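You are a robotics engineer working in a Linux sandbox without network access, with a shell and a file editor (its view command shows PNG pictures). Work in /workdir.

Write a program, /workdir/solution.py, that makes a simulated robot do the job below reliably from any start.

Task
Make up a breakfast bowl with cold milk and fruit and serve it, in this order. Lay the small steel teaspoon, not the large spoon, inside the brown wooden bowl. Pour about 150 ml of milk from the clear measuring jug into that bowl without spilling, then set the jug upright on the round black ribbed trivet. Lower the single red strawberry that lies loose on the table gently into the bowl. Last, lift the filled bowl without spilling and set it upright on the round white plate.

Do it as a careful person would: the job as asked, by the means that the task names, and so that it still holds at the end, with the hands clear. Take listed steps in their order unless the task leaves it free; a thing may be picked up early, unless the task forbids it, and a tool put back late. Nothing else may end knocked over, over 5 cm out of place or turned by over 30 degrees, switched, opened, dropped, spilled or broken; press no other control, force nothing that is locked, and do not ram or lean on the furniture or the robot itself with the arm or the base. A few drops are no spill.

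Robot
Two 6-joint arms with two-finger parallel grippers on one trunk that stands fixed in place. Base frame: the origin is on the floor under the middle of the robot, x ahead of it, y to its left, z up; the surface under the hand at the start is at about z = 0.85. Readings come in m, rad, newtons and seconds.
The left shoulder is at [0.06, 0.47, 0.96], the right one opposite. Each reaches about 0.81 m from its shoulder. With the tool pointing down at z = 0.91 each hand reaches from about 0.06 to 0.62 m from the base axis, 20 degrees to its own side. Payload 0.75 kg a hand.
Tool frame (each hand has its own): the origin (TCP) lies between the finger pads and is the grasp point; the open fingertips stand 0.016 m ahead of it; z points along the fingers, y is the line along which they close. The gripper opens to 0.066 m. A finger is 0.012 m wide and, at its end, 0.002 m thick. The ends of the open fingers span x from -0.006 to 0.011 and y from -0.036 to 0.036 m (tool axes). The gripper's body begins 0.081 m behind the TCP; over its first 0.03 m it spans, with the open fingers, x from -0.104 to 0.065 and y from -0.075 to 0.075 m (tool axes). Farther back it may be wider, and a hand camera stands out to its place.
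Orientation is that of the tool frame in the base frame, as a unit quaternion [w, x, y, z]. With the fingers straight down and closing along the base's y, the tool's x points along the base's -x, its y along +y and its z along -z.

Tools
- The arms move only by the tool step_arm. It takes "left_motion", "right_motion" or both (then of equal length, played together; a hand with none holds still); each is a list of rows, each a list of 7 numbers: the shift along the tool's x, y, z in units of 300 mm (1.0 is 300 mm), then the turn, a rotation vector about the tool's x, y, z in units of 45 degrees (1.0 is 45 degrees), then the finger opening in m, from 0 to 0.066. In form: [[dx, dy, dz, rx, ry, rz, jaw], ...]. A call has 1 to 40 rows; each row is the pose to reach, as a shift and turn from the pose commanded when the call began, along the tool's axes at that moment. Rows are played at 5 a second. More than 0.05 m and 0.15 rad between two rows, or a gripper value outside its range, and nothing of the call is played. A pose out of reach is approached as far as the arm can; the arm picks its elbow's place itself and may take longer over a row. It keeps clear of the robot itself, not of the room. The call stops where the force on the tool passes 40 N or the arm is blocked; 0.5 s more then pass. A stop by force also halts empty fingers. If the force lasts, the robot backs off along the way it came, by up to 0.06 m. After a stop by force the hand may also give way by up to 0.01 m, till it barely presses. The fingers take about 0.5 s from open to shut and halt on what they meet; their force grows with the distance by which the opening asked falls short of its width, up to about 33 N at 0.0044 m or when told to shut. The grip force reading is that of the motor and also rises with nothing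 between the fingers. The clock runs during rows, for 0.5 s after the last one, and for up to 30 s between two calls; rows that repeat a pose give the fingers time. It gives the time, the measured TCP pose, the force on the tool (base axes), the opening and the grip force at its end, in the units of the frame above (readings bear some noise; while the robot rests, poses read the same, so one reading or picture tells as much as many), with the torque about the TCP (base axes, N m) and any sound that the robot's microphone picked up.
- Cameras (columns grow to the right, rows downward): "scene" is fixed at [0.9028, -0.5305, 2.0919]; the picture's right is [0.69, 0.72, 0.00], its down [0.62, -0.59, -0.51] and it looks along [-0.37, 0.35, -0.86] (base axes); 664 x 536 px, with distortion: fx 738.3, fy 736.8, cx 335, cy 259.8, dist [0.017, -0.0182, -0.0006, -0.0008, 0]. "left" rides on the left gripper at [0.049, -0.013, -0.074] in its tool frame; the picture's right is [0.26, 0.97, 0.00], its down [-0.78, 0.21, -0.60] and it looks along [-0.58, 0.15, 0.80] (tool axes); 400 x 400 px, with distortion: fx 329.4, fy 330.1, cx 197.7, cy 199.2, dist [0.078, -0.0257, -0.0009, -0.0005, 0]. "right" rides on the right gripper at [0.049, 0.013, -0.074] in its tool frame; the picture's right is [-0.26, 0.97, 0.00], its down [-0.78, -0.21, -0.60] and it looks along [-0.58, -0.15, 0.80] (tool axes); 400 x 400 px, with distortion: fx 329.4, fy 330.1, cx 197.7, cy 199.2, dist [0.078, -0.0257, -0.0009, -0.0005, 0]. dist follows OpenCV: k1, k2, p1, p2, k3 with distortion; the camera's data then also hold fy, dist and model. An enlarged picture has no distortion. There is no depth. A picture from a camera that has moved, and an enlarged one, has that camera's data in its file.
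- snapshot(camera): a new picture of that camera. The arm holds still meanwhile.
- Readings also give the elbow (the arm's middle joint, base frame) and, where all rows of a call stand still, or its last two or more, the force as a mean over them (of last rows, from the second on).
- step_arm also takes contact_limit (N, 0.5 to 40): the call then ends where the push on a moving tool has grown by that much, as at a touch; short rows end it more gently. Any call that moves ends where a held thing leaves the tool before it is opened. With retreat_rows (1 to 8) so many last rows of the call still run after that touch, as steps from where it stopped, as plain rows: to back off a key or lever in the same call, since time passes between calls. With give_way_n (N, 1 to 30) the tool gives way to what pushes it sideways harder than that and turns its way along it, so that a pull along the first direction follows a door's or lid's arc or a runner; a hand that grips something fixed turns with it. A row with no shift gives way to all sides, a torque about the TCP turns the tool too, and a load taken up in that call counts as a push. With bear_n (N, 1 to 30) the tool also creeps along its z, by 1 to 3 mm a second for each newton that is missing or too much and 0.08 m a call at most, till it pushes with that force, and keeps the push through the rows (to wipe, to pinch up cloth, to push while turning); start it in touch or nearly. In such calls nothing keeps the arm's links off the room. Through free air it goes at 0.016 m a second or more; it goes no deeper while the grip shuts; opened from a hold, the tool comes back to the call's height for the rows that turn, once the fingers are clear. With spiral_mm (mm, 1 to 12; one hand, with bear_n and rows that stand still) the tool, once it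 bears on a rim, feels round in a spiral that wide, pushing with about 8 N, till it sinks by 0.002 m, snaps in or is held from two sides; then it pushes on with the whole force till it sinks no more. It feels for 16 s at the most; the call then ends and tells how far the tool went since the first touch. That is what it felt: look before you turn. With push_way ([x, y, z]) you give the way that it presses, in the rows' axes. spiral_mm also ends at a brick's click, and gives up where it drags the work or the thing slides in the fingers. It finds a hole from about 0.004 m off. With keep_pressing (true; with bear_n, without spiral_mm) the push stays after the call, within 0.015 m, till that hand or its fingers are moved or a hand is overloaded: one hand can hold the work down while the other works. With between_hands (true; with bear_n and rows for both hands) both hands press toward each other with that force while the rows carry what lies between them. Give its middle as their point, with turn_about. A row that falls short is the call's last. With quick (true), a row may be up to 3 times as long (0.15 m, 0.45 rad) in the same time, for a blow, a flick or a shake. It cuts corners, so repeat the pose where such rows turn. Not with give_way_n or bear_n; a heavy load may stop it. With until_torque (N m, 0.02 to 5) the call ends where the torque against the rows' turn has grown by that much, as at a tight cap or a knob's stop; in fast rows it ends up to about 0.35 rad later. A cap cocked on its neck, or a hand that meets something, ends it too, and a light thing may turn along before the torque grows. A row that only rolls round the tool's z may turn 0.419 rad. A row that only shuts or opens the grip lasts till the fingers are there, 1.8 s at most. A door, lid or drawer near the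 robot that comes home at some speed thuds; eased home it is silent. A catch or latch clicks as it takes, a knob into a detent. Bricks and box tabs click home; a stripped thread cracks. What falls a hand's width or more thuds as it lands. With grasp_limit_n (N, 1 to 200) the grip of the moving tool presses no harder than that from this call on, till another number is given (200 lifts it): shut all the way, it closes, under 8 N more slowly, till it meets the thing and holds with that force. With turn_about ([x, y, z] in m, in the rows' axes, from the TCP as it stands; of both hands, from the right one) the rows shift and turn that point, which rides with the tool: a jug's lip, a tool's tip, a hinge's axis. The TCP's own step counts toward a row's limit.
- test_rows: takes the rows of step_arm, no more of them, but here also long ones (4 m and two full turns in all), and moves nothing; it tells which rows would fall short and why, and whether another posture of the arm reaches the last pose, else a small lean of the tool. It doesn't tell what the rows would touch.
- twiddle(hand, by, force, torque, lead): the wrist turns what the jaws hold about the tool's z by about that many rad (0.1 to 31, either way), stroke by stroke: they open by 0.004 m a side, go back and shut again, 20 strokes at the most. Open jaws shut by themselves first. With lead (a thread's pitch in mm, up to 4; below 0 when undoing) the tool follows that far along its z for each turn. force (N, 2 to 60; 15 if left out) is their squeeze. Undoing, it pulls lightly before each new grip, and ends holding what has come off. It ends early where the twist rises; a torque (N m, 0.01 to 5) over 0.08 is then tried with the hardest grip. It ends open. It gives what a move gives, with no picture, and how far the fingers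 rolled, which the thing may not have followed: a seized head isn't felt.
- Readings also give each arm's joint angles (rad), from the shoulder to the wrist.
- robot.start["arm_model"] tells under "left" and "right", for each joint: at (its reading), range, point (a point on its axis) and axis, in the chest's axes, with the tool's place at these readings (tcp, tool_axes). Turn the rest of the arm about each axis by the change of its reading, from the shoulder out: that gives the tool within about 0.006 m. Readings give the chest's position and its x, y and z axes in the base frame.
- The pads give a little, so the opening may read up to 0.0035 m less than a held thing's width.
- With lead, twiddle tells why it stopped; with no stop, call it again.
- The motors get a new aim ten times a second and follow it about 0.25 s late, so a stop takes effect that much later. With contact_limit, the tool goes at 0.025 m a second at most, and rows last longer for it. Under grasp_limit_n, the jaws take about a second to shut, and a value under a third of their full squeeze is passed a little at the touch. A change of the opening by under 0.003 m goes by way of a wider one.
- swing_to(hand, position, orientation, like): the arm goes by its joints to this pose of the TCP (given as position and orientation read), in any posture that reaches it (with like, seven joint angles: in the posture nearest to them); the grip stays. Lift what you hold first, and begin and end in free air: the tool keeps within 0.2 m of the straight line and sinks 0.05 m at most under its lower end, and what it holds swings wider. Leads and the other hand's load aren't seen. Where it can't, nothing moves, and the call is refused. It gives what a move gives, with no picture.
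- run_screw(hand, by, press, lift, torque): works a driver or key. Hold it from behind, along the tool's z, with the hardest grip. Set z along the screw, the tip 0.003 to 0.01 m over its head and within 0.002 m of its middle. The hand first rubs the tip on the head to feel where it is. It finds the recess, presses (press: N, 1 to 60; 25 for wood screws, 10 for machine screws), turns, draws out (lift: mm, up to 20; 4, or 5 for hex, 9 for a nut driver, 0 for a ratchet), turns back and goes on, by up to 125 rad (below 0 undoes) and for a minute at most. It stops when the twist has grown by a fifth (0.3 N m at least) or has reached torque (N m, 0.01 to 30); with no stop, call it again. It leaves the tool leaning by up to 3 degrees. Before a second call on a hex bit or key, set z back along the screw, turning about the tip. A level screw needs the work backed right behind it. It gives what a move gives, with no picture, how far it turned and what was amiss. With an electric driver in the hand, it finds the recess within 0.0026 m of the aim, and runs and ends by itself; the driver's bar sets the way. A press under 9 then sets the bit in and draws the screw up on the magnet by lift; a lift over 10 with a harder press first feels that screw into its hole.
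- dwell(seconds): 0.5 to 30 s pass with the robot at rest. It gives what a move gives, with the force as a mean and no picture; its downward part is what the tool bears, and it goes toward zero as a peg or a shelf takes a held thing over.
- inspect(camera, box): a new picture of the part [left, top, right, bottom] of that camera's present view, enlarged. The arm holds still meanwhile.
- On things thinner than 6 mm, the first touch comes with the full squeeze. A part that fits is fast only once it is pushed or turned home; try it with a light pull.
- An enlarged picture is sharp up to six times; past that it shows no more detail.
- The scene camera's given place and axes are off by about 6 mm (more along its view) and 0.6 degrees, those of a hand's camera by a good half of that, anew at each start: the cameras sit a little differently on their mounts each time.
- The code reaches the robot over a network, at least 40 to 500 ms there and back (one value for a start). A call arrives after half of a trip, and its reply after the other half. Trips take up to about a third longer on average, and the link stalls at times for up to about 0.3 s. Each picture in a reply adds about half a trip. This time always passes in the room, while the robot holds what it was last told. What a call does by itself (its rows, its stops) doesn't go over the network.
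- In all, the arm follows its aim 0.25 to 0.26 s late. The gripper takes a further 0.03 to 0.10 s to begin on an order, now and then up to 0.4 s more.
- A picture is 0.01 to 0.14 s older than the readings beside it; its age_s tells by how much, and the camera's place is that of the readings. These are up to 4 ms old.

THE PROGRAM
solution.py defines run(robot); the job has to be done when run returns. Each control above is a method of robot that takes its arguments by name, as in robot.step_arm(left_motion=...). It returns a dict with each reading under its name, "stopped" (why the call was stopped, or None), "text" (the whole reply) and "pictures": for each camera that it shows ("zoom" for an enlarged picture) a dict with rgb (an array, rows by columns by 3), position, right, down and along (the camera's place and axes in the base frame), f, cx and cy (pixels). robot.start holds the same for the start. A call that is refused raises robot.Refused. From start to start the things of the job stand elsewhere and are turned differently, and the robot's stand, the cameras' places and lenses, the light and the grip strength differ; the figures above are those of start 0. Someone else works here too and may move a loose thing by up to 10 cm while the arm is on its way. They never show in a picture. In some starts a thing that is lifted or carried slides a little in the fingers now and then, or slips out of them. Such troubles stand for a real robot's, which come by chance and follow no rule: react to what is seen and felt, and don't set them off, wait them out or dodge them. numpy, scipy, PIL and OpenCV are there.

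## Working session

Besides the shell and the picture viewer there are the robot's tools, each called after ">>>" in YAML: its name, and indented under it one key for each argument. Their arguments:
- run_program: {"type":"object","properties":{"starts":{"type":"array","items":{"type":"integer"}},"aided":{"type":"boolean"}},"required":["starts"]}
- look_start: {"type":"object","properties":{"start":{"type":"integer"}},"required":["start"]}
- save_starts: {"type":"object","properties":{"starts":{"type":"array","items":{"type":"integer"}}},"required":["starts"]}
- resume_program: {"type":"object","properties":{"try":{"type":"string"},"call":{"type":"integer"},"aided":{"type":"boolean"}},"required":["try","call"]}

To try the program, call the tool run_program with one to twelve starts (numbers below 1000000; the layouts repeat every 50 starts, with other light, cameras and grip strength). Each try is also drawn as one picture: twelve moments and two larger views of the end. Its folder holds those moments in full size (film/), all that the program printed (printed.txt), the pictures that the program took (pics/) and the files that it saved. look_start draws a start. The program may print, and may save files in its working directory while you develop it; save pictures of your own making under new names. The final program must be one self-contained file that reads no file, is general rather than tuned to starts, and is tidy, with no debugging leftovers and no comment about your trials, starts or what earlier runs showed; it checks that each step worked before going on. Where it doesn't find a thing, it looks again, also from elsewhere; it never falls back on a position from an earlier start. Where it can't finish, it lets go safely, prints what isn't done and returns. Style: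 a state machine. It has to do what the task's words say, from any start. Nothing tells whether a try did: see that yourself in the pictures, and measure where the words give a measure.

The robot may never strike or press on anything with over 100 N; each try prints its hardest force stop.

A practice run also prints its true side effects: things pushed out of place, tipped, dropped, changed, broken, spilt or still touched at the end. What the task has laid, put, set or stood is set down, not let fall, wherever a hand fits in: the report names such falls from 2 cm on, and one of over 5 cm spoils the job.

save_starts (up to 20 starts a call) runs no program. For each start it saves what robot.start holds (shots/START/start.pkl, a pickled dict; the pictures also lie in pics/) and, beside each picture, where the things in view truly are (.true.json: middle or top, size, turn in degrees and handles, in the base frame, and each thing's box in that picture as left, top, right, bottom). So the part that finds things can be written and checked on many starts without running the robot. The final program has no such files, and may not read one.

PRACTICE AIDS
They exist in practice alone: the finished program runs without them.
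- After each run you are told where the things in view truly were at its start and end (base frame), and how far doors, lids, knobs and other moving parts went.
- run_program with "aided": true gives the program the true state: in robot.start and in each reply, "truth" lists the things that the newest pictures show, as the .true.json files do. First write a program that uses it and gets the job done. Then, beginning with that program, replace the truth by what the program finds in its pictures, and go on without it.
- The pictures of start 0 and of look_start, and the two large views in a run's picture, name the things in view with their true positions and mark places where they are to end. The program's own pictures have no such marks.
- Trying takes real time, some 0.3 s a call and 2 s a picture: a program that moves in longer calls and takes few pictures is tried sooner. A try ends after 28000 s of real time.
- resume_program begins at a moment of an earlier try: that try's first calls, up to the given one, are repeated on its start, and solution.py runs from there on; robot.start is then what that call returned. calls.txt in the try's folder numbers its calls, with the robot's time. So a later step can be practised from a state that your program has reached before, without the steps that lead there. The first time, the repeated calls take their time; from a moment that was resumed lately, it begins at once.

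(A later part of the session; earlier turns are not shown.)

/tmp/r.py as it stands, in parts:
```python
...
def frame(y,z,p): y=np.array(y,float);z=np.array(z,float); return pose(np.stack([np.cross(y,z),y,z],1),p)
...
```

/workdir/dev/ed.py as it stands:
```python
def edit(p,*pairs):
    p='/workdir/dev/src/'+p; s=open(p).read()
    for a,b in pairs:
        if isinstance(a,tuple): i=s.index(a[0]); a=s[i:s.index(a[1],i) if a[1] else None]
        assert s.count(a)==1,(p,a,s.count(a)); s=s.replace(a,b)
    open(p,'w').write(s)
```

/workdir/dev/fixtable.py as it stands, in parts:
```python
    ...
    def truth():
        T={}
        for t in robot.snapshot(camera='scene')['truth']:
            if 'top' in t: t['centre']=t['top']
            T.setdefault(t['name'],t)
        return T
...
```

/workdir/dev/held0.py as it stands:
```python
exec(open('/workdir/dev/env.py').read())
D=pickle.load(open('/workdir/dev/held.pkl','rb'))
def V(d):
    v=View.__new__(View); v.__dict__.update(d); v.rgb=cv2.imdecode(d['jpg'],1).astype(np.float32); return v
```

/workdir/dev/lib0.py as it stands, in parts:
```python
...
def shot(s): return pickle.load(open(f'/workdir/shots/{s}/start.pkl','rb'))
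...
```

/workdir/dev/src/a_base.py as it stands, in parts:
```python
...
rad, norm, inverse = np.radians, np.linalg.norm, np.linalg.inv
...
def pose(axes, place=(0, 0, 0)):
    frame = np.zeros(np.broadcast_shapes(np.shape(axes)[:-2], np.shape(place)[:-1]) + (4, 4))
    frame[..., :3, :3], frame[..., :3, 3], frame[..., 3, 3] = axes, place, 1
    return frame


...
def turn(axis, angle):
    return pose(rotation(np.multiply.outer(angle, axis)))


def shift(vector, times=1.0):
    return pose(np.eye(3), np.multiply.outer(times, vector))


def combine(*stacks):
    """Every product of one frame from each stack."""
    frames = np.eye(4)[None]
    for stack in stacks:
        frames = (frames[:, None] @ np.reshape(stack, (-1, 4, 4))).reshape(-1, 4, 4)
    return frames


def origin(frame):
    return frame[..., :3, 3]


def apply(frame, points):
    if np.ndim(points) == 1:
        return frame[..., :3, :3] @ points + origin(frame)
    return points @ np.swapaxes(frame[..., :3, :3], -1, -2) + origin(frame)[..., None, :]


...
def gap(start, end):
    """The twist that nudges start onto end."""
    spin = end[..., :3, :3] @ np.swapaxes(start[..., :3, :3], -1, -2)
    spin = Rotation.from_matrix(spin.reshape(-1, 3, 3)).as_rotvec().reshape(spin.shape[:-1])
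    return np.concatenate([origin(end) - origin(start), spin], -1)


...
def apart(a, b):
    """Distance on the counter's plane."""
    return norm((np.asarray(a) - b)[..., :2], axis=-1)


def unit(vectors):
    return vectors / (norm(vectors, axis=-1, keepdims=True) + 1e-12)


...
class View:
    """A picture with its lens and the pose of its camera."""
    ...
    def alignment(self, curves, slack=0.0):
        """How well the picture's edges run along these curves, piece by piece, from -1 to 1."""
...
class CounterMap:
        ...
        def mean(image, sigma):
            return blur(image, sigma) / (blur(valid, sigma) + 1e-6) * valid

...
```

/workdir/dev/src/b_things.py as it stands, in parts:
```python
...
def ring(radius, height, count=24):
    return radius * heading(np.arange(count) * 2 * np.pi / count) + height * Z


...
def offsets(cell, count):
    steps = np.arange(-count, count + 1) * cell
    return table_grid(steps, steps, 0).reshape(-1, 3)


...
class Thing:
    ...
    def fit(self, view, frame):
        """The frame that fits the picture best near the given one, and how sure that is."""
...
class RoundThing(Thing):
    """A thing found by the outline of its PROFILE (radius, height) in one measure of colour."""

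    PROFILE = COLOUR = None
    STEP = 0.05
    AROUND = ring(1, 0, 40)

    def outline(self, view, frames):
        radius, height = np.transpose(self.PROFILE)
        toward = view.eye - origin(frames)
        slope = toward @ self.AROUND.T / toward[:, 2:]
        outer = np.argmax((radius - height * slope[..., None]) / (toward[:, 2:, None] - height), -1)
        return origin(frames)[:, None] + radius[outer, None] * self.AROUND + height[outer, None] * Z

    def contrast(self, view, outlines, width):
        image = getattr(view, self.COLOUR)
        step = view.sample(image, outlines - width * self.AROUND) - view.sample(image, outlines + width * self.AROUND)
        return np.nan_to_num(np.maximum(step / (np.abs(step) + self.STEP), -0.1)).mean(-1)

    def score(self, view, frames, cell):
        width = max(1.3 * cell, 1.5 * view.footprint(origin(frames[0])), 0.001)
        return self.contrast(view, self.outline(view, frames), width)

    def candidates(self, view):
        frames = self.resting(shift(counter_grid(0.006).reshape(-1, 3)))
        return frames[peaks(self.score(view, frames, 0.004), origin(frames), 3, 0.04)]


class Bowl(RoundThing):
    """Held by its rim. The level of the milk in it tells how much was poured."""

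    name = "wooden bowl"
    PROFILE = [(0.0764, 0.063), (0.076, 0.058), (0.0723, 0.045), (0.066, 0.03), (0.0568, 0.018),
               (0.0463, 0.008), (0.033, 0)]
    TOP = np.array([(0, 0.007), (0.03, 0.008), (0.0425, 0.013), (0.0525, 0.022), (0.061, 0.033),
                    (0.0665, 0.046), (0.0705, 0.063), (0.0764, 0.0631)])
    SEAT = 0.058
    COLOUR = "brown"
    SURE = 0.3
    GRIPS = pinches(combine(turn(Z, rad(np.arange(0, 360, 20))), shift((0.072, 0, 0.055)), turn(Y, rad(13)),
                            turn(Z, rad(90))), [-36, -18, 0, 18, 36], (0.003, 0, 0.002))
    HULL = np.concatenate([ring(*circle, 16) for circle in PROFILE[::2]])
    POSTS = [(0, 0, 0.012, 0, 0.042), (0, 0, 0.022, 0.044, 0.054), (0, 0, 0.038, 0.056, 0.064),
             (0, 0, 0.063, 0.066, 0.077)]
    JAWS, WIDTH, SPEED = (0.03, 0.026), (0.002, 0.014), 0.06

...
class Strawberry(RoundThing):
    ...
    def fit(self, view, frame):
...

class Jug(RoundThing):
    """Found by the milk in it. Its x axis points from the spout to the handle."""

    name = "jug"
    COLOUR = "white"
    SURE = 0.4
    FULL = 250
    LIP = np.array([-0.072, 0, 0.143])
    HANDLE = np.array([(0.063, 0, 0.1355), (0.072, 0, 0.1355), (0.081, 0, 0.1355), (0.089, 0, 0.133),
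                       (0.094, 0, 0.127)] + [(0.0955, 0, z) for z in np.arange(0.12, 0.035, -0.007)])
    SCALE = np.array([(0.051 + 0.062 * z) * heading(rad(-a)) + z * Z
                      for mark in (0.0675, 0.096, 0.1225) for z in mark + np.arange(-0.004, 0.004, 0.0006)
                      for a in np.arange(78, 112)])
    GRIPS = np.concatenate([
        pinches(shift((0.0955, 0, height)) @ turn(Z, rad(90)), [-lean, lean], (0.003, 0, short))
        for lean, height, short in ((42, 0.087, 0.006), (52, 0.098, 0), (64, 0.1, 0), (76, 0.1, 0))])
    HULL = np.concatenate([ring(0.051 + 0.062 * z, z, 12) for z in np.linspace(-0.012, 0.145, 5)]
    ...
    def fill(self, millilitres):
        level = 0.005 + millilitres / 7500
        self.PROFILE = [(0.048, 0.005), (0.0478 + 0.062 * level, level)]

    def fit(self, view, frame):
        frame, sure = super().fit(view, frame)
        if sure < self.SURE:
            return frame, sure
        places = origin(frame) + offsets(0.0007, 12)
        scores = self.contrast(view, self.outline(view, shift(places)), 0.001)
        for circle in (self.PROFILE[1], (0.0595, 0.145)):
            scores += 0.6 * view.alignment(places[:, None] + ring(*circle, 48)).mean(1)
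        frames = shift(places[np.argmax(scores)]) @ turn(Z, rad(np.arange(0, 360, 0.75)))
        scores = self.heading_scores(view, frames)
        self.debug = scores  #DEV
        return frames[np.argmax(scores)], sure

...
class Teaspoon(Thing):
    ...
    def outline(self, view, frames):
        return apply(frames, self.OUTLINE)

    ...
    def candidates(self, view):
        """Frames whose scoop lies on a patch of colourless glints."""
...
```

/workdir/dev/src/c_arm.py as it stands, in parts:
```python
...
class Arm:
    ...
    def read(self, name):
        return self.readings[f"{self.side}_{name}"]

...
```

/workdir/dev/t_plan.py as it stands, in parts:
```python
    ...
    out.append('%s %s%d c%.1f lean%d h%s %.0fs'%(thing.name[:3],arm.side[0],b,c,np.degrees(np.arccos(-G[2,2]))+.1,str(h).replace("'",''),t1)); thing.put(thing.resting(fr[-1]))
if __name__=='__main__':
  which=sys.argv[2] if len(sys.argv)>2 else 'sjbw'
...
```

View /tmp/m.png

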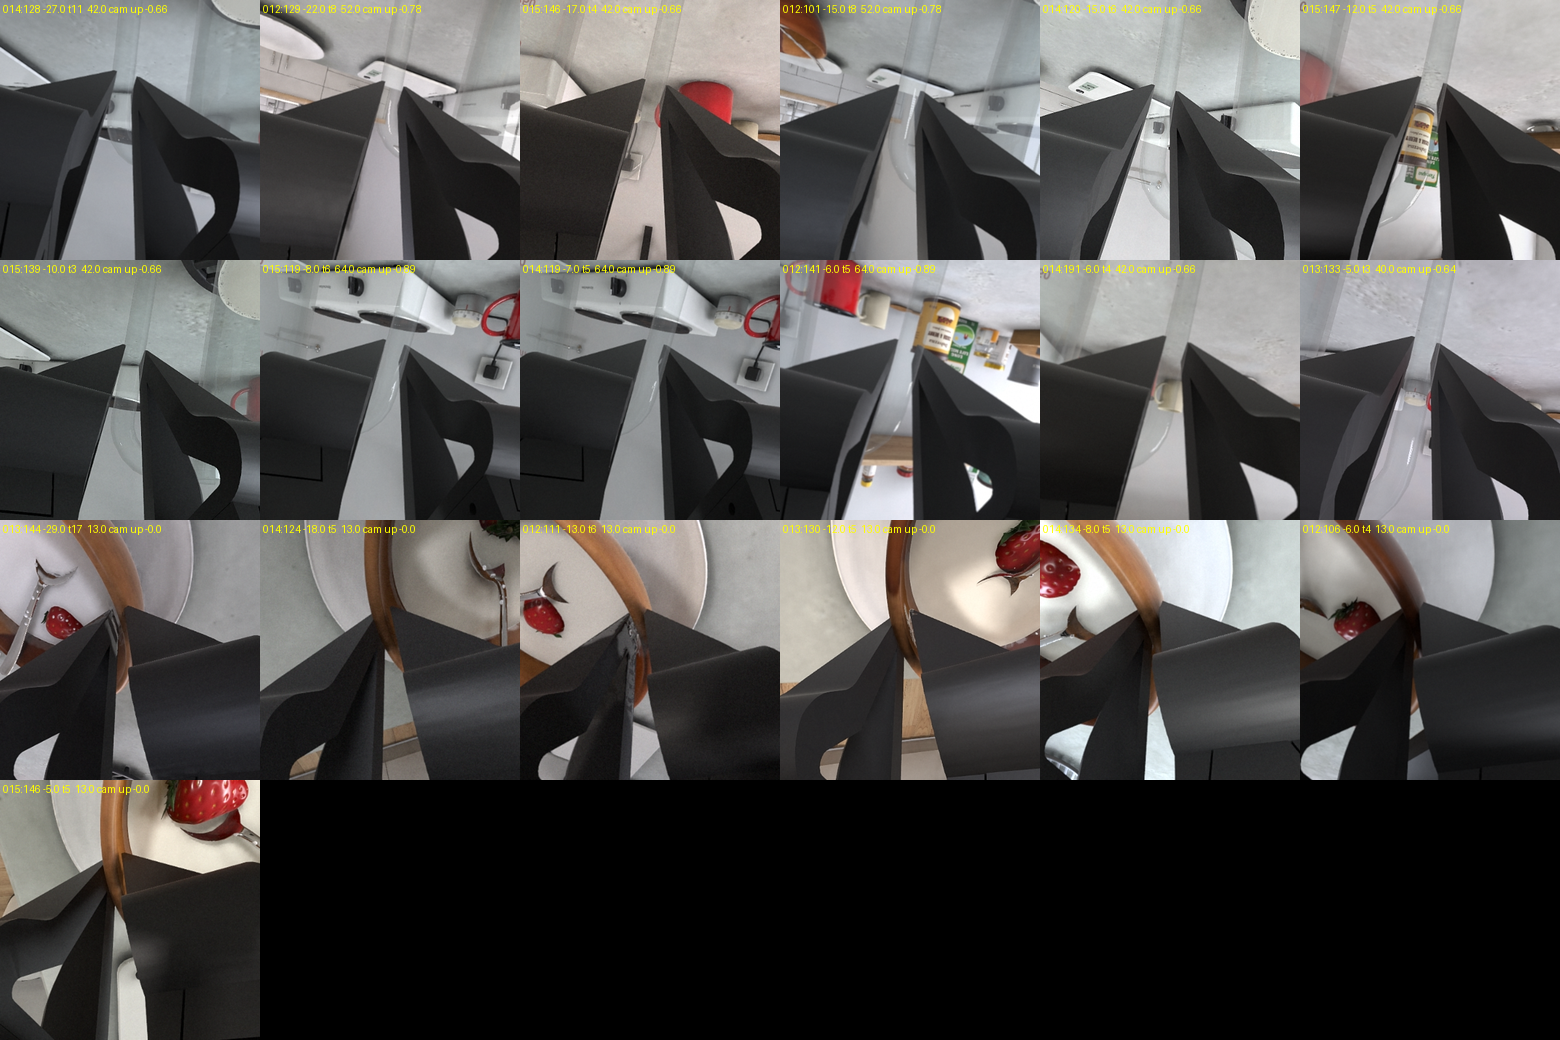

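```bash
cd /workdir && cat > dev/t_droop.py <<'E'
exec(open('/workdir/dev/held0.py').read())
def est(t,v,F,pinch,pen,rimw,cell=0.002):
    axis=np.cross(Z,unit((origin(F)-pinch)*(1,1,0)))
    tips=shift(pinch)@turn(axis,rad(np.arange(0,25,2)))@shift(-pinch)
    offs=offsets(0.002,6); sl=np.arange(0,0.027,0.002)
    moves=combine(shift(offs),shift(-Z,sl),tips)
    out=apply(moves,t.outline(v,F[None])[0])
    sc=t.contrast(v,out,cell)
    if isinstance(t,Jug): sc=sc+rimw*v.alignment(apply(moves@F,ring(.0595,.145,48)),0.001).mean(1)
    else: sc=sc+rimw*v.alignment(out).mean(1)
    sc=sc.reshape(len(offs),len(sl),-1); raw=sc.copy()
    sc=sc-pen*(norm(offs,axis=1)[:,None,None]/0.01)**2
    i=np.argmax(sc); M=moves[i]
    c=apply(F,np.array((.0145,0,.0725) if isinstance(t,Jug) else (0,0,.0315)))
    return (apply(M,c)-c)[2]*1000, np.unravel_index(i,sc.shape), raw.ravel()[i]
kind=sys.argv[1]; P=eval(sys.argv[2]); R=[]
for d in D:
    if d['kind']!=kind or (d['when']=='lifted' and d['d'][2]>-9 and int(d['run'][-1])%3): continue
    v=V(d['zoom']); F=d['zoom']['tool']; t=Bowl() if kind=='bowl' else Jug()
    if d['st']=='STAND_JUG': t.fill(100)
    if kind=='jug': pinch=apply(F,np.array([.0955,0,.095]))
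    else: pinch=origin(d['hand']['tool']) if d['hand'] else origin(d['pre']['tool'])+.035*Z
    if kind=='bowl' and apart(pinch,origin(F))>.085 or apart(pinch,origin(F))<.06 or d['st']=='PARK_BOWL': continue
    r=[est(t,v,F,pinch,*p) for p in P]; R.append([x[0]-d['d'][2] for x in r])
    if d['d'][2]<-12 or abs(R[-1][0])>6: print(d['run'],d['st'],d['d'],d['tilt'],'|',' | '.join('%.0f s%d t%d q%.2f'%(x[0],2*x[1][1],2*x[1][2],x[2]) for x in r),flush=True)
R=np.array(R); print(len(R),'mean',R.mean(0),'sd',R.std(0),'min',R.min(0),'max',R.max(0))
E
(time python3 dev/t_droop.py bowl "[(0.1,0),(0.1,0.3),(0.1,0,0.001)]" > /tmp/b.txt) 2>&1 | grep real & python3 dev/t_droop.py jug "[(0.1,0.6),(0.1,0),(0.04,0.6)]" > /tmp/j.txt; wait; cat /tmp/b.txt /tmp/j.txt
```

```text
real	1m13.108s
012:106 TAKE_BOWL [-1. -5. -8.] 5.0 | -14 s12 t2 q0.72 | -14 s12 t2 q0.90 | -14 s12 t2 q0.66
012:111 SERVE [ -1.  -1. -13.] 6.0 | -18 s6 t10 q0.51 | -18 s6 t10 q0.62 | -20 s8 t10 q0.43
012:125 SERVE [-11.   8.   8.] 1.0 | 0 s0 t0 q0.36 | 0 s0 t0 q0.52 | 0 s0 t0 q0.10
013:109 TAKE_BOWL [ 0.  1. -6.] 5.0 | -12 s0 t10 q0.76 | -12 s0 t10 q0.98 | -12 s0 t10 q0.57
013:144 TAKE_BOWL [ -7.  -3. -27.] 15.0 | -22 s6 t14 q0.74 | -25 s4 t18 q0.96 | -22 s6 t14 q0.68
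013:144 SERVE [ -7.   2. -29.] 17.0 | -29 s10 t16 q0.78 | -33 s14 t16 q1.01 | -29 s10 t16 q0.69
014:119 SERVE [-1.  1. -4.] 5.0 | -12 s2 t8 q0.76 | -9 s4 t4 q0.97 | -11 s4 t6 q0.72
014:124 SERVE [  2.   3. -18.] 5.0 | -13 s6 t6 q0.83 | -13 s6 t6 q1.06 | -11 s4 t6 q0.77
015:149 TAKE_BOWL [ 0.  2. -7.] 6.0 | -14 s0 t12 q0.78 | -12 s0 t10 q1.00 | -12 s0 t10 q0.71
62 mean [-1.577 -2.699 -2.589] sd [2.875 2.85  3.666] min [-8.    -9.922 -9.87 ] max [4.633 4.523 7.   ]
012:101 STAND_JUG [ -2.  -7. -15.] 8.0 | -9 s6 t2 q0.91 | -6 s6 t0 q0.89 | -3 s0 t2 q0.94
012:106 STAND_JUG [-2. -9. -4.] 5.0 | -16 s10 t4 q1.02 | -10 s2 t6 q0.87 | -16 s10 t4 q1.02
012:111 POUR [ 8. -7. -8.] 6.0 | -21 s18 t2 q0.69 | -26 s26 t0 q0.62 | -21 s18 t2 q0.69
012:111 STAND_JUG [ 8. -7. -4.] 5.0 | -10 s10 t0 q1.04 | -16 s16 t0 q0.89 | -10 s10 t0 q1.04
012:115 POUR [-1. -6. -8.] 7.0 | -22 s8 t10 q0.80 | -21 s10 t8 q0.73 | -18 s4 t10 q0.83
012:129 STAND_JUG [ -1. -15. -22.] 8.0 | -30 s24 t4 q0.84 | -30 s24 t4 q0.82 | -26 s26 t0 q0.86
012:141 POUR [ 4.  1. -8.] 4.0 | -18 s10 t6 q0.83 | -16 s10 t4 q0.77 | -12 s4 t6 q0.84
013:109 POUR [10.  4. -7.] 5.0 | -14 s8 t4 q0.64 | -4 s4 t0 q0.30 | -14 s8 t4 q0.64
013:109 STAND_JUG [ 7.  5. -4.] 4.0 | -25 s22 t2 q0.79 | -25 s22 t2 q0.71 | -20 s14 t4 q0.83
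013:114 POUR [  6.   5. -10.] 8.0 | -20 s12 t6 q0.66 | -20 s12 t6 q0.61 | -15 s4 t8 q0.69
013:127 POUR [  2.  -1. -10.] 5.0 | -18 s12 t4 q0.82 | -20 s14 t4 q0.67 | -18 s12 t4 q0.82
013:127 STAND_JUG [ 5.  0. -7.] 4.0 | -15 s12 t2 q1.01 | -14 s8 t4 q0.85 | -15 s12 t2 q1.01
013:130 TAKE_JUG [ 10.   1. -13.] 9.0 | -21 s10 t8 q0.82 | -27 s24 t2 q0.73 | -19 s8 t8 q0.85
013:130 POUR [  9.  -1. -10.] 8.0 | -22 s14 t6 q0.85 | -22 s14 t6 q0.77 | -13 s2 t8 q0.91
013:130 STAND_JUG [11.  0. -9.] 5.0 | -18 s10 t6 q1.02 | -22 s14 t6 q0.83 | -14 s6 t6 q1.04
013:138 POUR [ 7.  5. -6.] 4.0 | -13 s10 t2 q0.58 | -47 s18 t22 q0.36 | -19 s16 t2 q0.61
014:120 POUR [ -6. -10. -13.] 5.0 | -18 s12 t4 q1.08 | -30 s14 t12 q0.78 | -18 s12 t4 q1.08
014:120 STAND_JUG [  0.  -7. -15.] 6.0 | -18 s12 t4 q0.99 | -26 s20 t4 q0.82 | -13 s10 t2 q1.02
014:123 POUR [ 6.  1. -4.] 4.0 | -11 s8 t2 q0.74 | -10 s4 t4 q0.65 | -3 s0 t2 q0.77
014:128 STAND_JUG [  5. -13. -27.] 11.0 | -34 s26 t6 q0.86 | -34 s26 t6 q0.79 | -30 s24 t4 q0.90
014:134 STAND_JUG [ 5.  0. -4.] 3.0 | -11 s8 t2 q1.06 | -12 s12 t0 q0.87 | -3 s0 t2 q1.09
014:191 POUR [ 8.  1. -7.] 5.0 | -14 s6 t6 q0.50 | -16 s10 t4 q0.34 | -16 s8 t6 q0.51
015:119 TAKE_JUG [ 3. -2. -9.] 6.0 | -16 s10 t4 q0.70 | -20 s14 t4 q0.62 | -16 s10 t4 q0.70
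015:132 STAND_JUG [ 13.   0. -11.] 4.0 | -49 s18 t24 q0.44 | -47 s16 t24 q0.48 | 0 s0 t0 q0.67
015:140 STAND_JUG [-2. -3. -2.] 3.0 | -11 s8 t2 q1.12 | -8 s2 t4 q0.89 | -11 s8 t2 q1.12
015:145 POUR [ 4.  0. -8.] 7.0 | -16 s10 t4 q0.50 | -14 s14 t0 q0.41 | -16 s10 t4 q0.50
015:146 TAKE_JUG [ 2.  0. -3.] 2.0 | -11 s8 t2 q0.73 | -12 s12 t0 q0.58 | -11 s8 t2 q0.73
015:146 POUR [ 5. -1. -7.] 3.0 | -17 s14 t2 q0.69 | -20 s14 t4 q0.55 | -17 s14 t2 q0.69
015:146 STAND_JUG [  8.   0. -17.] 4.0 | -20 s14 t4 q1.04 | -24 s16 t6 q0.84 | -20 s14 t4 q1.04
105 mean [-2.936 -4.687 -1.771] sd [5.718 7.602 4.679] min [-38.089 -40.584 -15.605] max [ 6.197  9.    12.197]
```

```bash
cd /workdir && for d in runs/015_*; do echo -n "${d#runs/015_start}: "; awk '/^==/{st=$2} /^   carry/{printf "| %s h%.0f ", substr(st,1,5), $4*1000} /^   part/{printf "%s ", $4} /^   width/{w=$3} END{printf " F%s", w}' $d/log.txt; echo; done; awk '/== TAKE_BOWL/,0' runs/013_start144/log.txt | grep -E "width|lifted|brought|at grasp|set down"; awk '/== TAKE_BOWL/,0' runs/014_start124/log.txt | grep -E "width|lifted|brought|at grasp|set down"; awk '/== TAKE_JUG/,/CHECK_JUG/' runs/014_start128/log.txt | grep -E "width|lifted|brought|at grasp|set down|pour" | cut -c1-120
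cat > dev/t_203.py <<'E'
exec(open('/workdir/dev/held0.py').read())
src=open('/workdir/dev/t_droop.py').read(); exec(src[src.index('def est'):src.index('kind=sys')])
from PIL import Image
def pic(run,n):
    f=glob.glob(f'runs/{run}/pics/{n}_*.png')[0]; d=json.load(open(f[:-3]+'json')); d['rgb']=np.array(Image.open(f).convert('RGB')); return View(d)
if __name__=='__main__':
  m=pose(np.array([[-0.26,0.97,0],[-.78,-.21,-.6],[-.58,-.15,.8]]).T,(.049,.013,-.074))
  tool=lambda n: pic('016_start203',n).pose@inverse(m)
  b=Bowl(); z=pic('016_start203',256); F,q=b.fit(z,b.candidates(z)[0]); G=inverse(F)@tool(278); print(F[:3,3],q,G[:3,3])
  for h,k in ((290,291),(298,299)):
    C=tool(h)@inverse(G); print(C[:3,3],est(b,pic('016_start203',k),C,origin(tool(h)),.1,0),est(b,pic('016_start203',k),C,origin(tool(h)),.03,0))
E
python3 dev/t_203.py
```

```text
119: | LAY_S h96 6.4 11.5 | POUR h61 0.2 -2.1 | STAND h57 -13.5 1.1 | LOWER h98 0.4 -0.9 | SERVE h39 5.1 5.7  F31.9
132: | LAY_S h95 2.4 2.0 | POUR h40 -2.5 -2.0 | STAND h56 -8.4 -0.3 | LOWER h100 3.0 0.1 | SERVE h40 5.0 6.8  F19.6
135: | LAY_S h97 14.1 -0.8 | POUR h40 1.6 -0.9 | STAND h51 -1.9 2.7 | LOWER h97 3.0 3.2 | SERVE h44 5.9 4.8  F33.0
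137: | LAY_S h97 9.4 -5.5 | POUR h45 -3.0 5.5 | STAND h62 0.3 1.5 | LOWER h98 1.4 0.9 | SERVE h43 2.5 2.4  F26.4
139: | LAY_S h96 6.9 -0.7 | POUR h42 -6.7 -5.1 | STAND h59 1.1 -1.1 | LOWER h98 6.8 2.5 | SERVE h44 | SERVE h44 7.7 5.9  F32.8
140: | LAY_S h96 8.7 2.1 | POUR h41 -0.2 -0.7 | STAND h54 -1.2 -1.1 | LOWER h97 2.8 -0.9 | SERVE h43 5.9 5.5  F32.8
142: | LAY_S h98 7.4 0.0 | POUR h41 -3.9 -4.9 | STAND h51 -0.8 -0.7 | LOWER h100 6.1 -1.7 | SERVE h45 4.5 5.6  F32.9
145: | PARK_ h32 9.0 0.7 | LAY_S h96 10.2 1.6 | POUR h43 7.4 2.0 | STAND h55 -1.8 0.4 | LOWER h98 -0.0 -3.1 | SERVE h43 4.4 0.7  F29.2
146: | LAY_S h97 6.5 5.8 | POUR h45 5.1 1.0 | STAND h60 -2.2 0.1 | LOWER h99 1.4 2.3 | SERVE h44 1.5 3.6  F33.3
147: | LAY_S h96 3.3 8.7 | POUR h44 -0.0 -0.1 | STAND h56 -3.1 0.1 | LOWER h102 -2.4 -2.0 | SERVE h47 7.4 7.3  F33.2
148: | LAY_S h95 8.3 3.8 | POUR h43 -1.4 -1.0 | STAND h56 6.1 1.5 | LOWER h98 0.4 -1.9 | SERVE h41 7.0 6.3  F33.1
149: | LAY_S h96 7.5 0.7 | POUR h39 -2.2 -2.0 | STAND h53 -11.1 0.5 | LOWER h97 8.0 0.6 | SERVE h38 7.4 6.4  F33.1
   at grasp [-0.0 1.2 0.6 | 0.4 -0.4 0.0]
   width 0.0046 33.0
   lifted #105 true-est [-23 1 -26] yaw -61 tilt 15/0.3 0.0055
   brought #106 true-est [-23 6 -28] yaw -60 tilt 17/1.6 0.0055
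   set down #109 true-est [-12 4 -8] yaw -61 tilt 1/0.9
   at grasp [-0.6 -1.1 -0.7 | -0.4 0.1 0.2]
   width 0.005 28.9
   lifted #103 true-est [3 -4 -5] yaw -78 tilt 5/0.6 0.0047
   brought #104 true-est [7 -0 -17] yaw -79 tilt 5/1.7 0.0047
   set down #107 true-est [10 -2 -6] yaw -79 tilt 2/0.4
   at grasp [0.8 0.4 1.3 | -0.1 -0.3 -0.2]
   width 0.01 26.8
   lifted #43 true-est [-12 -1 -5] yaw 2 tilt 4/0.4 0.0096
   brought #44 true-est [-18 -4 -5] yaw 2 tilt 5/0.2 0.0096
   pour 52.5 ml 0 t 142.8 #51 true-est [-21 -8 0] yaw 3 tilt 56/52.4
   pour 55.0 ml 0 t 145.2 #53 true-est [-24 -11 -1] yaw 5 tilt 59/55.4
   pour 57.5 ml 0 t 147.5 #55 true-est [-25 -11 -1] yaw 4 tilt 61/57.6
   pour 60.0 ml 0 t 149.8 #57 true-est [-24 -11 -1] yaw 5 tilt 63/60.0
   pour 62.5 ml 28.7779 t 152.0 #59 true-est [-25 -11 0] yaw 5 tilt 66/62.5
   pour 64.2152 ml 58.3694 t 154.3 #61 true-est [-28 -12 -2] yaw 7 tilt 68/64.4
   pour 65.7483 ml 80.5891 t 156.4 #63 true-est [-30 -15 -3] yaw 5 tilt 69/65.8
   pour 67.1365 ml 98.0719 t 158.6 #65 true-est [-30 -15 -2] yaw 6 tilt 70/67.5
   pour 68.1751 ml 109.0677 t 160.7 #67 true-est [-31 -15 -2] yaw 6 tilt 71/68.4
   pour 68.9938 ml 120.4459 t 162.8 #69 true-est [-31 -15 -2] yaw 6 tilt 72/69.0
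   pour 69.7938 ml 130.2292 t 164.9 #71 true-est [-31 -15 -1] yaw 7 tilt 73/70.0
   brought #74 true-est [-10 -12 -27] yaw -1 tilt 11/0.8 0.009
   set down #77 true-est [-2 -5 -15] yaw -1 tilt 2/0.5
[ 0.435 -0.121  0.85 ] 0.7410022 [-0.07  -0.03   0.056]
[ 0.46  -0.277  0.895] (-20.394596928998144, (124, 5, 4), 0.7591050267219543) (-20.394596928998144, (124, 5, 4), 0.7591050267219543)
[ 0.466 -0.419  0.896] (-29.363199255427407, (126, 7, 6), 0.6979856491088867) (-24.905726808399976, (139, 6, 5), 0.708899199962616)
```

```bash
cd /workdir && python3 - <<'E'
exec(open('dev/ed.py').read())
edit('b_things.py',
('''    """A thing found by the outline of its PROFILE (radius, height) in one measure of colour."""

    PROFILE = COLOUR = None
''','''    """A thing found by the outline of its PROFILE (radius, height) in one measure of colour."""

    PROFILE = COLOUR = None
'''),
('''class Bowl(RoundThing):
''','''class Vessel(RoundThing):
    """A heavy thing with a RIM (radius, height), held from one side. A good hold lets it sag by less than SAG."""

    RIM = SAG = None

    def slid(self, view, frame, pinch):
        """The frame that it has slid and tipped into, held at the pinch; None if it still hangs as given."""
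        tips = shift(pinch) @ turn(unit(np.cross(Z, origin(frame) - pinch)), rad(np.arange(0, 23, 2))) @ shift(-pinch)
        slides, misses = combine(shift(Z, -np.arange(0, 0.023, 0.002)), tips), offsets(0.002, 6)
        moves = shift(misses)[:, None] @ slides
        scores = self.contrast(view, apply(moves, self.outline(view, frame[None])[0]), 0.002)
        scores += 0.6 * view.alignment(apply(moves @ frame, ring(*self.RIM, 40)), 0.001).mean(-1)
        scores = (scores - 400 * (misses ** 2).sum(1, keepdims=True)).max(0)
        seen = slides[np.argmax(scores)] @ frame
        drop = apply(frame, self.HULL)[:, 2].min() - apply(seen, self.HULL)[:, 2].min()
        self.debug = (drop, scores.max(), scores.max() - scores[[0, 1, 2, 12, 13, 14]].max()); LOG('   hang', *self.debug, FMT(gap(frame, seen)))  #DEV
        return seen if scores.max() > 0.55 and drop > self.SAG else None


class Bowl(Vessel):
'''),
("class Jug(RoundThing):","class Jug(Vessel):"),
('''    SEAT = 0.058
''','''    SEAT, RIM, SAG = 0.058, PROFILE[0], 0.017
'''),
('''    FULL = 250
''','''    FULL = 250
    RIM, SAG = (0.0595, 0.145), 0.026
'''),
("(self.PROFILE[1], (0.0595, 0.145))","(self.PROFILE[1], self.RIM)"),
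)
E
cat > dev/t_droop2.py <<'E'
exec(open('/workdir/dev/held0.py').read())
def LOG(*a): pass
kind=sys.argv[1]; R=[]; t0=time.time()
for d in D:
    if d['kind']!=kind: continue
    v=V(d['zoom']); F=d['zoom']['tool']; t=Bowl() if kind=='bowl' else Jug()
    if d['st']=='STAND_JUG': t.fill(100)
    if kind=='jug': pinch=apply(F,np.array([.0955,0,.095]))
    else: pinch=origin(d['hand']['tool']) if d['hand'] else origin(d['pre']['tool'])+.035*Z
    if kind=='bowl' and apart(pinch,origin(F))>.085 or apart(pinch,origin(F))<.06 or d['st']=='PARK_BOWL': continue
    t.slid(v,F,pinch); true=-d['d'][2]+(33 if kind=='bowl' else 60)*np.sin(rad(d['tilt']-d['etilt']))
    R.append((true,1000*t.debug[0],*t.debug[1:]))
R=np.array(R); print(kind,len(R),'sec',(time.time()-t0)/len(R),'bias',(R[:,1]-R[:,0]).mean(),'sd',(R[:,1]-R[:,0]).std(),'score pct',np.percentile(R[:,2],[0,5,20,50]))
print(' '.join('%.0f>%.0f(%.2f,%.2f)'%tuple(r) for r in R[np.argsort(-R[:,:2].max(1))][:24]))
E
python3 dev/t_droop2.py bowl > /tmp/b.txt & python3 dev/t_droop2.py jug > /tmp/j.txt; wait; cat /tmp/b.txt /tmp/j.txt
cat > dev/t_scale.py <<'E'
exec(open('/workdir/dev/env.py').read())
for cls,name in ((Plate,'side plate'),(Trivet,'trivet'),(Bowl,'wooden bowl'),(Jug,'measuring jug')):
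    A=[];B=[]
    for s in range(50):
        v=View(shot(s)['pictures']['scene']); T=np.array(truth(s)[name]['centre']); p=cls(); b=0
        for g in p.candidates(v):
            f,q=RoundThing.fit(p,v,g)
            if apart(origin(f),T)<.06: A.append(q)
            else: b=max(b,q)
        B.append(b)
    print(name,cls.SURE,np.percentile(A,[0,10,50,100]),np.percentile(B,[50,90,100]),flush=True)
E
python3 dev/t_scale.py
```

```text
bowl 91 sec 0.3680189625247494 bias 4.441162160789648 sd 4.832193054149708 score pct [0.534 0.841 1.037 1.127]
38>42(1.16,0.38) 35>23(1.08,0.13) 16>31(0.73,0.26) 9>27(1.13,0.20) 15>24(1.18,0.11) 9>24(1.13,0.06) 14>24(1.18,0.15) 12>23(1.21,0.01) 7>21(1.21,0.00) 10>20(0.98,0.06) 10>20(1.18,0.05) 7>20(1.21,0.16) 20>14(1.23,0.07) 9>20(1.11,0.21) 11>20(1.07,0.05) 9>19(1.06,0.19) 11>19(1.16,0.08) 7>18(1.07,0.08) 9>18(1.17,0.03) 10>18(0.98,0.06) 10>17(1.04,0.07) 15>17(1.16,0.02) 8>17(1.02,0.04) 11>16(1.13,0.02)
jug 129 sec 0.34738613653552625 bias 0.7167164511711247 sd 5.731949420485462 score pct [0.361 0.534 0.696 0.849]
38>34(0.86,0.49) 29>27(0.84,0.34) 21>29(0.81,0.50) 10>26(0.85,0.02) 14>26(0.78,0.23) 7>26(0.76,0.12) 11>25(0.50,0.08) 21>24(1.04,0.09) 14>24(0.99,0.08) 18>23(0.86,0.08) 18>23(0.66,0.12) 11>23(0.72,0.11) 22>0(0.90,0.00) 13>22(0.67,0.03) 18>22(1.03,0.46) 15>22(0.83,0.13) 10>21(0.55,0.14) 15>20(0.70,0.02) 15>20(0.49,0.01) 10>19(0.69,0.07) 19>15(1.01,0.06) 15>19(0.63,0.07) 6>18(0.79,0.19) 9>18(1.04,0.02)
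side plate 0.3 [0.316 0.817 0.86  0.882] [0.352 0.39  0.398]
trivet 0.35 [0.36  0.412 0.691 0.758] [0.317 0.383 0.401]
wooden bowl 0.3 [0.38  0.767 0.799 0.834] [0.207 0.248 0.309]
measuring jug 0.4 [0.372 0.649 0.751 0.837] [0.431 0.505 0.526]
```

```bash
cd /workdir && cat > dev/t_droop3.py <<'E'
exec(open('/workdir/dev/held0.py').read())
kind=sys.argv[1]; R=[]; T=[]
P=[(pen,rw,ow,pd) for pen in (400,1000,2000) for rw,ow in ((0,0),(0.6,0),(0,0.4),(0.4,0.4)) for pd in (0,3)]
for d in D:
    if d['kind']!=kind: continue
    v=V(d['zoom']); F=d['zoom']['tool']; t=Bowl() if kind=='bowl' else Jug()
    if d['st']=='STAND_JUG': t.fill(100)
    if kind=='jug': pinch=apply(F,np.array([.0955,0,.095]))
    else: pinch=origin(d['hand']['tool']) if d['hand'] else origin(d['pre']['tool'])+.035*Z
    if kind=='bowl' and apart(pinch,origin(F))>.085 or apart(pinch,origin(F))<.06 or d['st']=='PARK_BOWL': continue
    tips = shift(pinch) @ turn(unit(np.cross(Z, origin(F) - pinch)), rad(np.arange(0, 23, 2))) @ shift(-pinch)
    slides, misses = combine(shift(Z, -np.arange(0, 0.023, 0.002)), tips), offsets(0.002, 6)
    moves = shift(misses)[:, None] @ slides; out=apply(moves, t.outline(v, F[None])[0])
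    c=t.contrast(v,out,.002); r=v.alignment(apply(moves @ F, ring(*t.RIM, 40)), 0.001).mean(-1); o=v.alignment(out,.001).mean(-1)
    drop=apply(F,t.HULL)[:,2].min()-apply(slides@F,t.HULL)[...,2].min(1)
    T.append(-d['d'][2]+(33 if kind=='bowl' else 60)*np.sin(rad(d['tilt']-d['etilt'])))
    R.append([1000*drop[np.argmax((c+rw*r+ow*o-pen*(misses**2).sum(1,keepdims=True)).max(0)-pd*np.abs(drop-.009))] for pen,rw,ow,pd in P])
R=np.array(R);T=np.array(T); big=np.argsort(-T)[:5]; print(kind,T[big])
for p,r in zip(P,R.T): print(p,'bias %.1f sd %.1f'%((r-T).mean(),(r-T).std()),r[big].round(),'normal top',np.sort(r[T<13])[-5:].round())
E
python3 dev/t_droop3.py bowl > /tmp/b.txt & python3 dev/t_droop3.py jug > /tmp/j.txt; wait; cat /tmp/b.txt /tmp/j.txt
```

```text
bowl [37.763 35.374 19.9   16.22  15.307]
(400, 0, 0, 0) bias 1.9 sd 4.4 [36. 17. 16. 23. 17.] normal top [17. 18. 18. 20. 20.]
(400, 0, 0, 3) bias 0.8 sd 3.8 [29. 13. 10. 19. 17.] normal top [13. 14. 14. 14. 15.]
(400, 0.6, 0, 0) bias 4.4 sd 4.8 [42. 23. 14. 31. 17.] normal top [20. 21. 23. 24. 27.]
(400, 0.6, 0, 3) bias 2.7 sd 4.1 [36. 23. 14. 31. 17.] normal top [18. 19. 20. 20. 22.]
(400, 0, 0.4, 0) bias 5.0 sd 4.2 [40. 32. 16. 31. 17.] normal top [21. 21. 22. 23. 24.]
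(400, 0, 0.4, 3) bias 2.7 sd 3.6 [36. 26. 10. 23. 17.] normal top [16. 17. 18. 18. 21.]
(400, 0.4, 0.4, 0) bias 5.3 sd 4.8 [41. 26. 14. 31. 17.] normal top [23. 23. 23. 24. 26.]
(400, 0.4, 0.4, 3) bias 3.4 sd 4.4 [36. 23. 14. 31. 17.] normal top [20. 20. 21. 22. 24.]
(1000, 0, 0, 0) bias 1.6 sd 3.7 [36. 29. 16. 23. 17.] normal top [17. 17. 17. 20. 20.]
(1000, 0, 0, 3) bias 0.7 sd 3.5 [33. 13. 16. 19. 17.] normal top [13. 14. 14. 14. 15.]
(1000, 0.6, 0, 0) bias 3.0 sd 3.4 [42. 30. 20. 25. 17.] normal top [17. 18. 20. 20. 21.]
(1000, 0.6, 0, 3) bias 1.8 sd 3.2 [38. 23. 14. 23. 17.] normal top [15. 15. 16. 16. 17.]
(1000, 0, 0.4, 0) bias 3.2 sd 3.5 [40. 32. 25. 25. 17.] normal top [18. 18. 18. 19. 24.]
(1000, 0, 0.4, 3) bias 1.9 sd 2.9 [40. 26. 16. 19. 17.] normal top [15. 16. 16. 16. 17.]
(1000, 0.4, 0.4, 0) bias 3.8 sd 3.6 [42. 37. 14. 25. 17.] normal top [20. 20. 21. 21. 24.]
(1000, 0.4, 0.4, 3) bias 2.7 sd 3.6 [41. 23. 14. 25. 17.] normal top [17. 17. 17. 18. 20.]
(2000, 0, 0, 0) bias 1.3 sd 3.7 [40. 33. 21. 21. 17.] normal top [17. 17. 17. 20. 20.]
(2000, 0, 0, 3) bias 0.6 sd 2.9 [34. 23. 20. 19. 17.] normal top [13. 14. 14. 14. 14.]
(2000, 0.6, 0, 0) bias 2.1 sd 3.1 [42. 30. 20. 23. 17.] normal top [16. 16. 16. 16. 17.]
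(2000, 0.6, 0, 3) bias 1.6 sd 3.1 [42. 23. 20. 23. 17.] normal top [15. 15. 16. 16. 17.]
(2000, 0, 0.4, 0) bias 2.1 sd 3.2 [40. 36. 25. 21. 17.] normal top [17. 17. 17. 18. 18.]
(2000, 0, 0.4, 3) bias 1.4 sd 2.7 [40. 26. 25. 21. 17.] normal top [14. 15. 15. 16. 16.]
(2000, 0.4, 0.4, 0) bias 2.5 sd 3.2 [42. 37. 20. 25. 17.] normal top [17. 18. 18. 18. 21.]
(2000, 0.4, 0.4, 3) bias 1.9 sd 3.3 [42. 23. 20. 21. 17.] normal top [16. 16. 17. 18. 18.]
jug [37.625 28.896 22.208 21.35  21.081]
(400, 0, 0, 0) bias 0.8 sd 8.8 [34. 27.  0. 27. 31.] normal top [26. 30. 31. 33. 64.]
(400, 0, 0, 3) bias -0.4 sd 4.7 [32. 23.  8. 27. 15.] normal top [16. 16. 18. 19. 23.]
(400, 0.6, 0, 0) bias 0.7 sd 5.7 [34. 27.  0. 29. 24.] normal top [21. 23. 25. 26. 26.]
(400, 0.6, 0, 3) bias -0.3 sd 4.6 [32. 20.  8. 27. 20.] normal top [18. 18. 19. 21. 23.]
(400, 0, 0.4, 0) bias -0.3 sd 7.3 [32. 21.  0. 25. 22.] normal top [23. 25. 29. 30. 31.]
(400, 0, 0.4, 3) bias -0.9 sd 4.8 [32. 21.  9. 25.  8.] normal top [16. 17. 18. 19. 20.]
(400, 0.4, 0.4, 0) bias -0.1 sd 5.8 [32. 20.  0. 25. 26.] normal top [21. 21. 25. 25. 26.]
(400, 0.4, 0.4, 3) bias -0.4 sd 5.0 [32. 20.  9. 25. 22.] normal top [18. 19. 19. 21. 26.]
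(1000, 0, 0, 0) bias 3.0 sd 9.6 [39. 29.  6. 29. 31.] normal top [26. 27. 29. 33. 64.]
(1000, 0, 0, 3) bias 1.0 sd 5.8 [34. 29.  8. 29. 26.] normal top [17. 18. 19. 22. 40.]
(1000, 0.6, 0, 0) bias 1.3 sd 5.6 [39. 27.  8. 29. 24.] normal top [22. 23. 24. 26. 26.]
(1000, 0.6, 0, 3) bias 0.8 sd 4.6 [39. 27.  8. 29. 24.] normal top [16. 17. 18. 23. 26.]
(1000, 0, 0.4, 0) bias 0.9 sd 7.7 [34. 27.  0. 29. 26.] normal top [23. 23. 25. 29. 50.]
(1000, 0, 0.4, 3) bias 0.3 sd 5.2 [34. 27.  9. 29. 26.] normal top [17. 18. 19. 22. 27.]
(1000, 0.4, 0.4, 0) bias 0.6 sd 5.5 [34. 27.  0. 29. 26.] normal top [19. 20. 21. 22. 26.]
(1000, 0.4, 0.4, 3) bias 0.4 sd 4.7 [34. 27.  9. 27. 26.] normal top [18. 19. 20. 21. 26.]
(2000, 0, 0, 0) bias 4.8 sd 11.6 [41. 29.  6. 31. 31.] normal top [29. 34. 38. 64. 68.]
(2000, 0, 0, 3) bias 2.8 sd 7.8 [39. 29.  8. 31. 31.] normal top [21. 22. 25. 29. 50.]
(2000, 0.6, 0, 0) bias 2.6 sd 8.0 [41. 36.  8. 32. 24.] normal top [21. 22. 26. 44. 64.]
(2000, 0.6, 0, 3) bias 1.3 sd 5.2 [39. 36.  8. 31. 24.] normal top [18. 19. 19. 22. 26.]
(2000, 0, 0.4, 0) bias 3.1 sd 10.1 [39. 31.  0. 36. 31.] normal top [23. 25. 29. 34. 64.]
(2000, 0, 0.4, 3) bias 1.8 sd 6.6 [39. 27.  6. 29. 26.] normal top [18. 18. 19. 22. 50.]
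(2000, 0.4, 0.4, 0) bias 1.9 sd 7.5 [39. 27.  0. 29. 26.] normal top [19. 21. 22. 22. 64.]
(2000, 0.4, 0.4, 3) bias 1.3 sd 5.2 [39. 27.  9. 29. 26.] normal top [18. 19. 19. 22. 22.]
```

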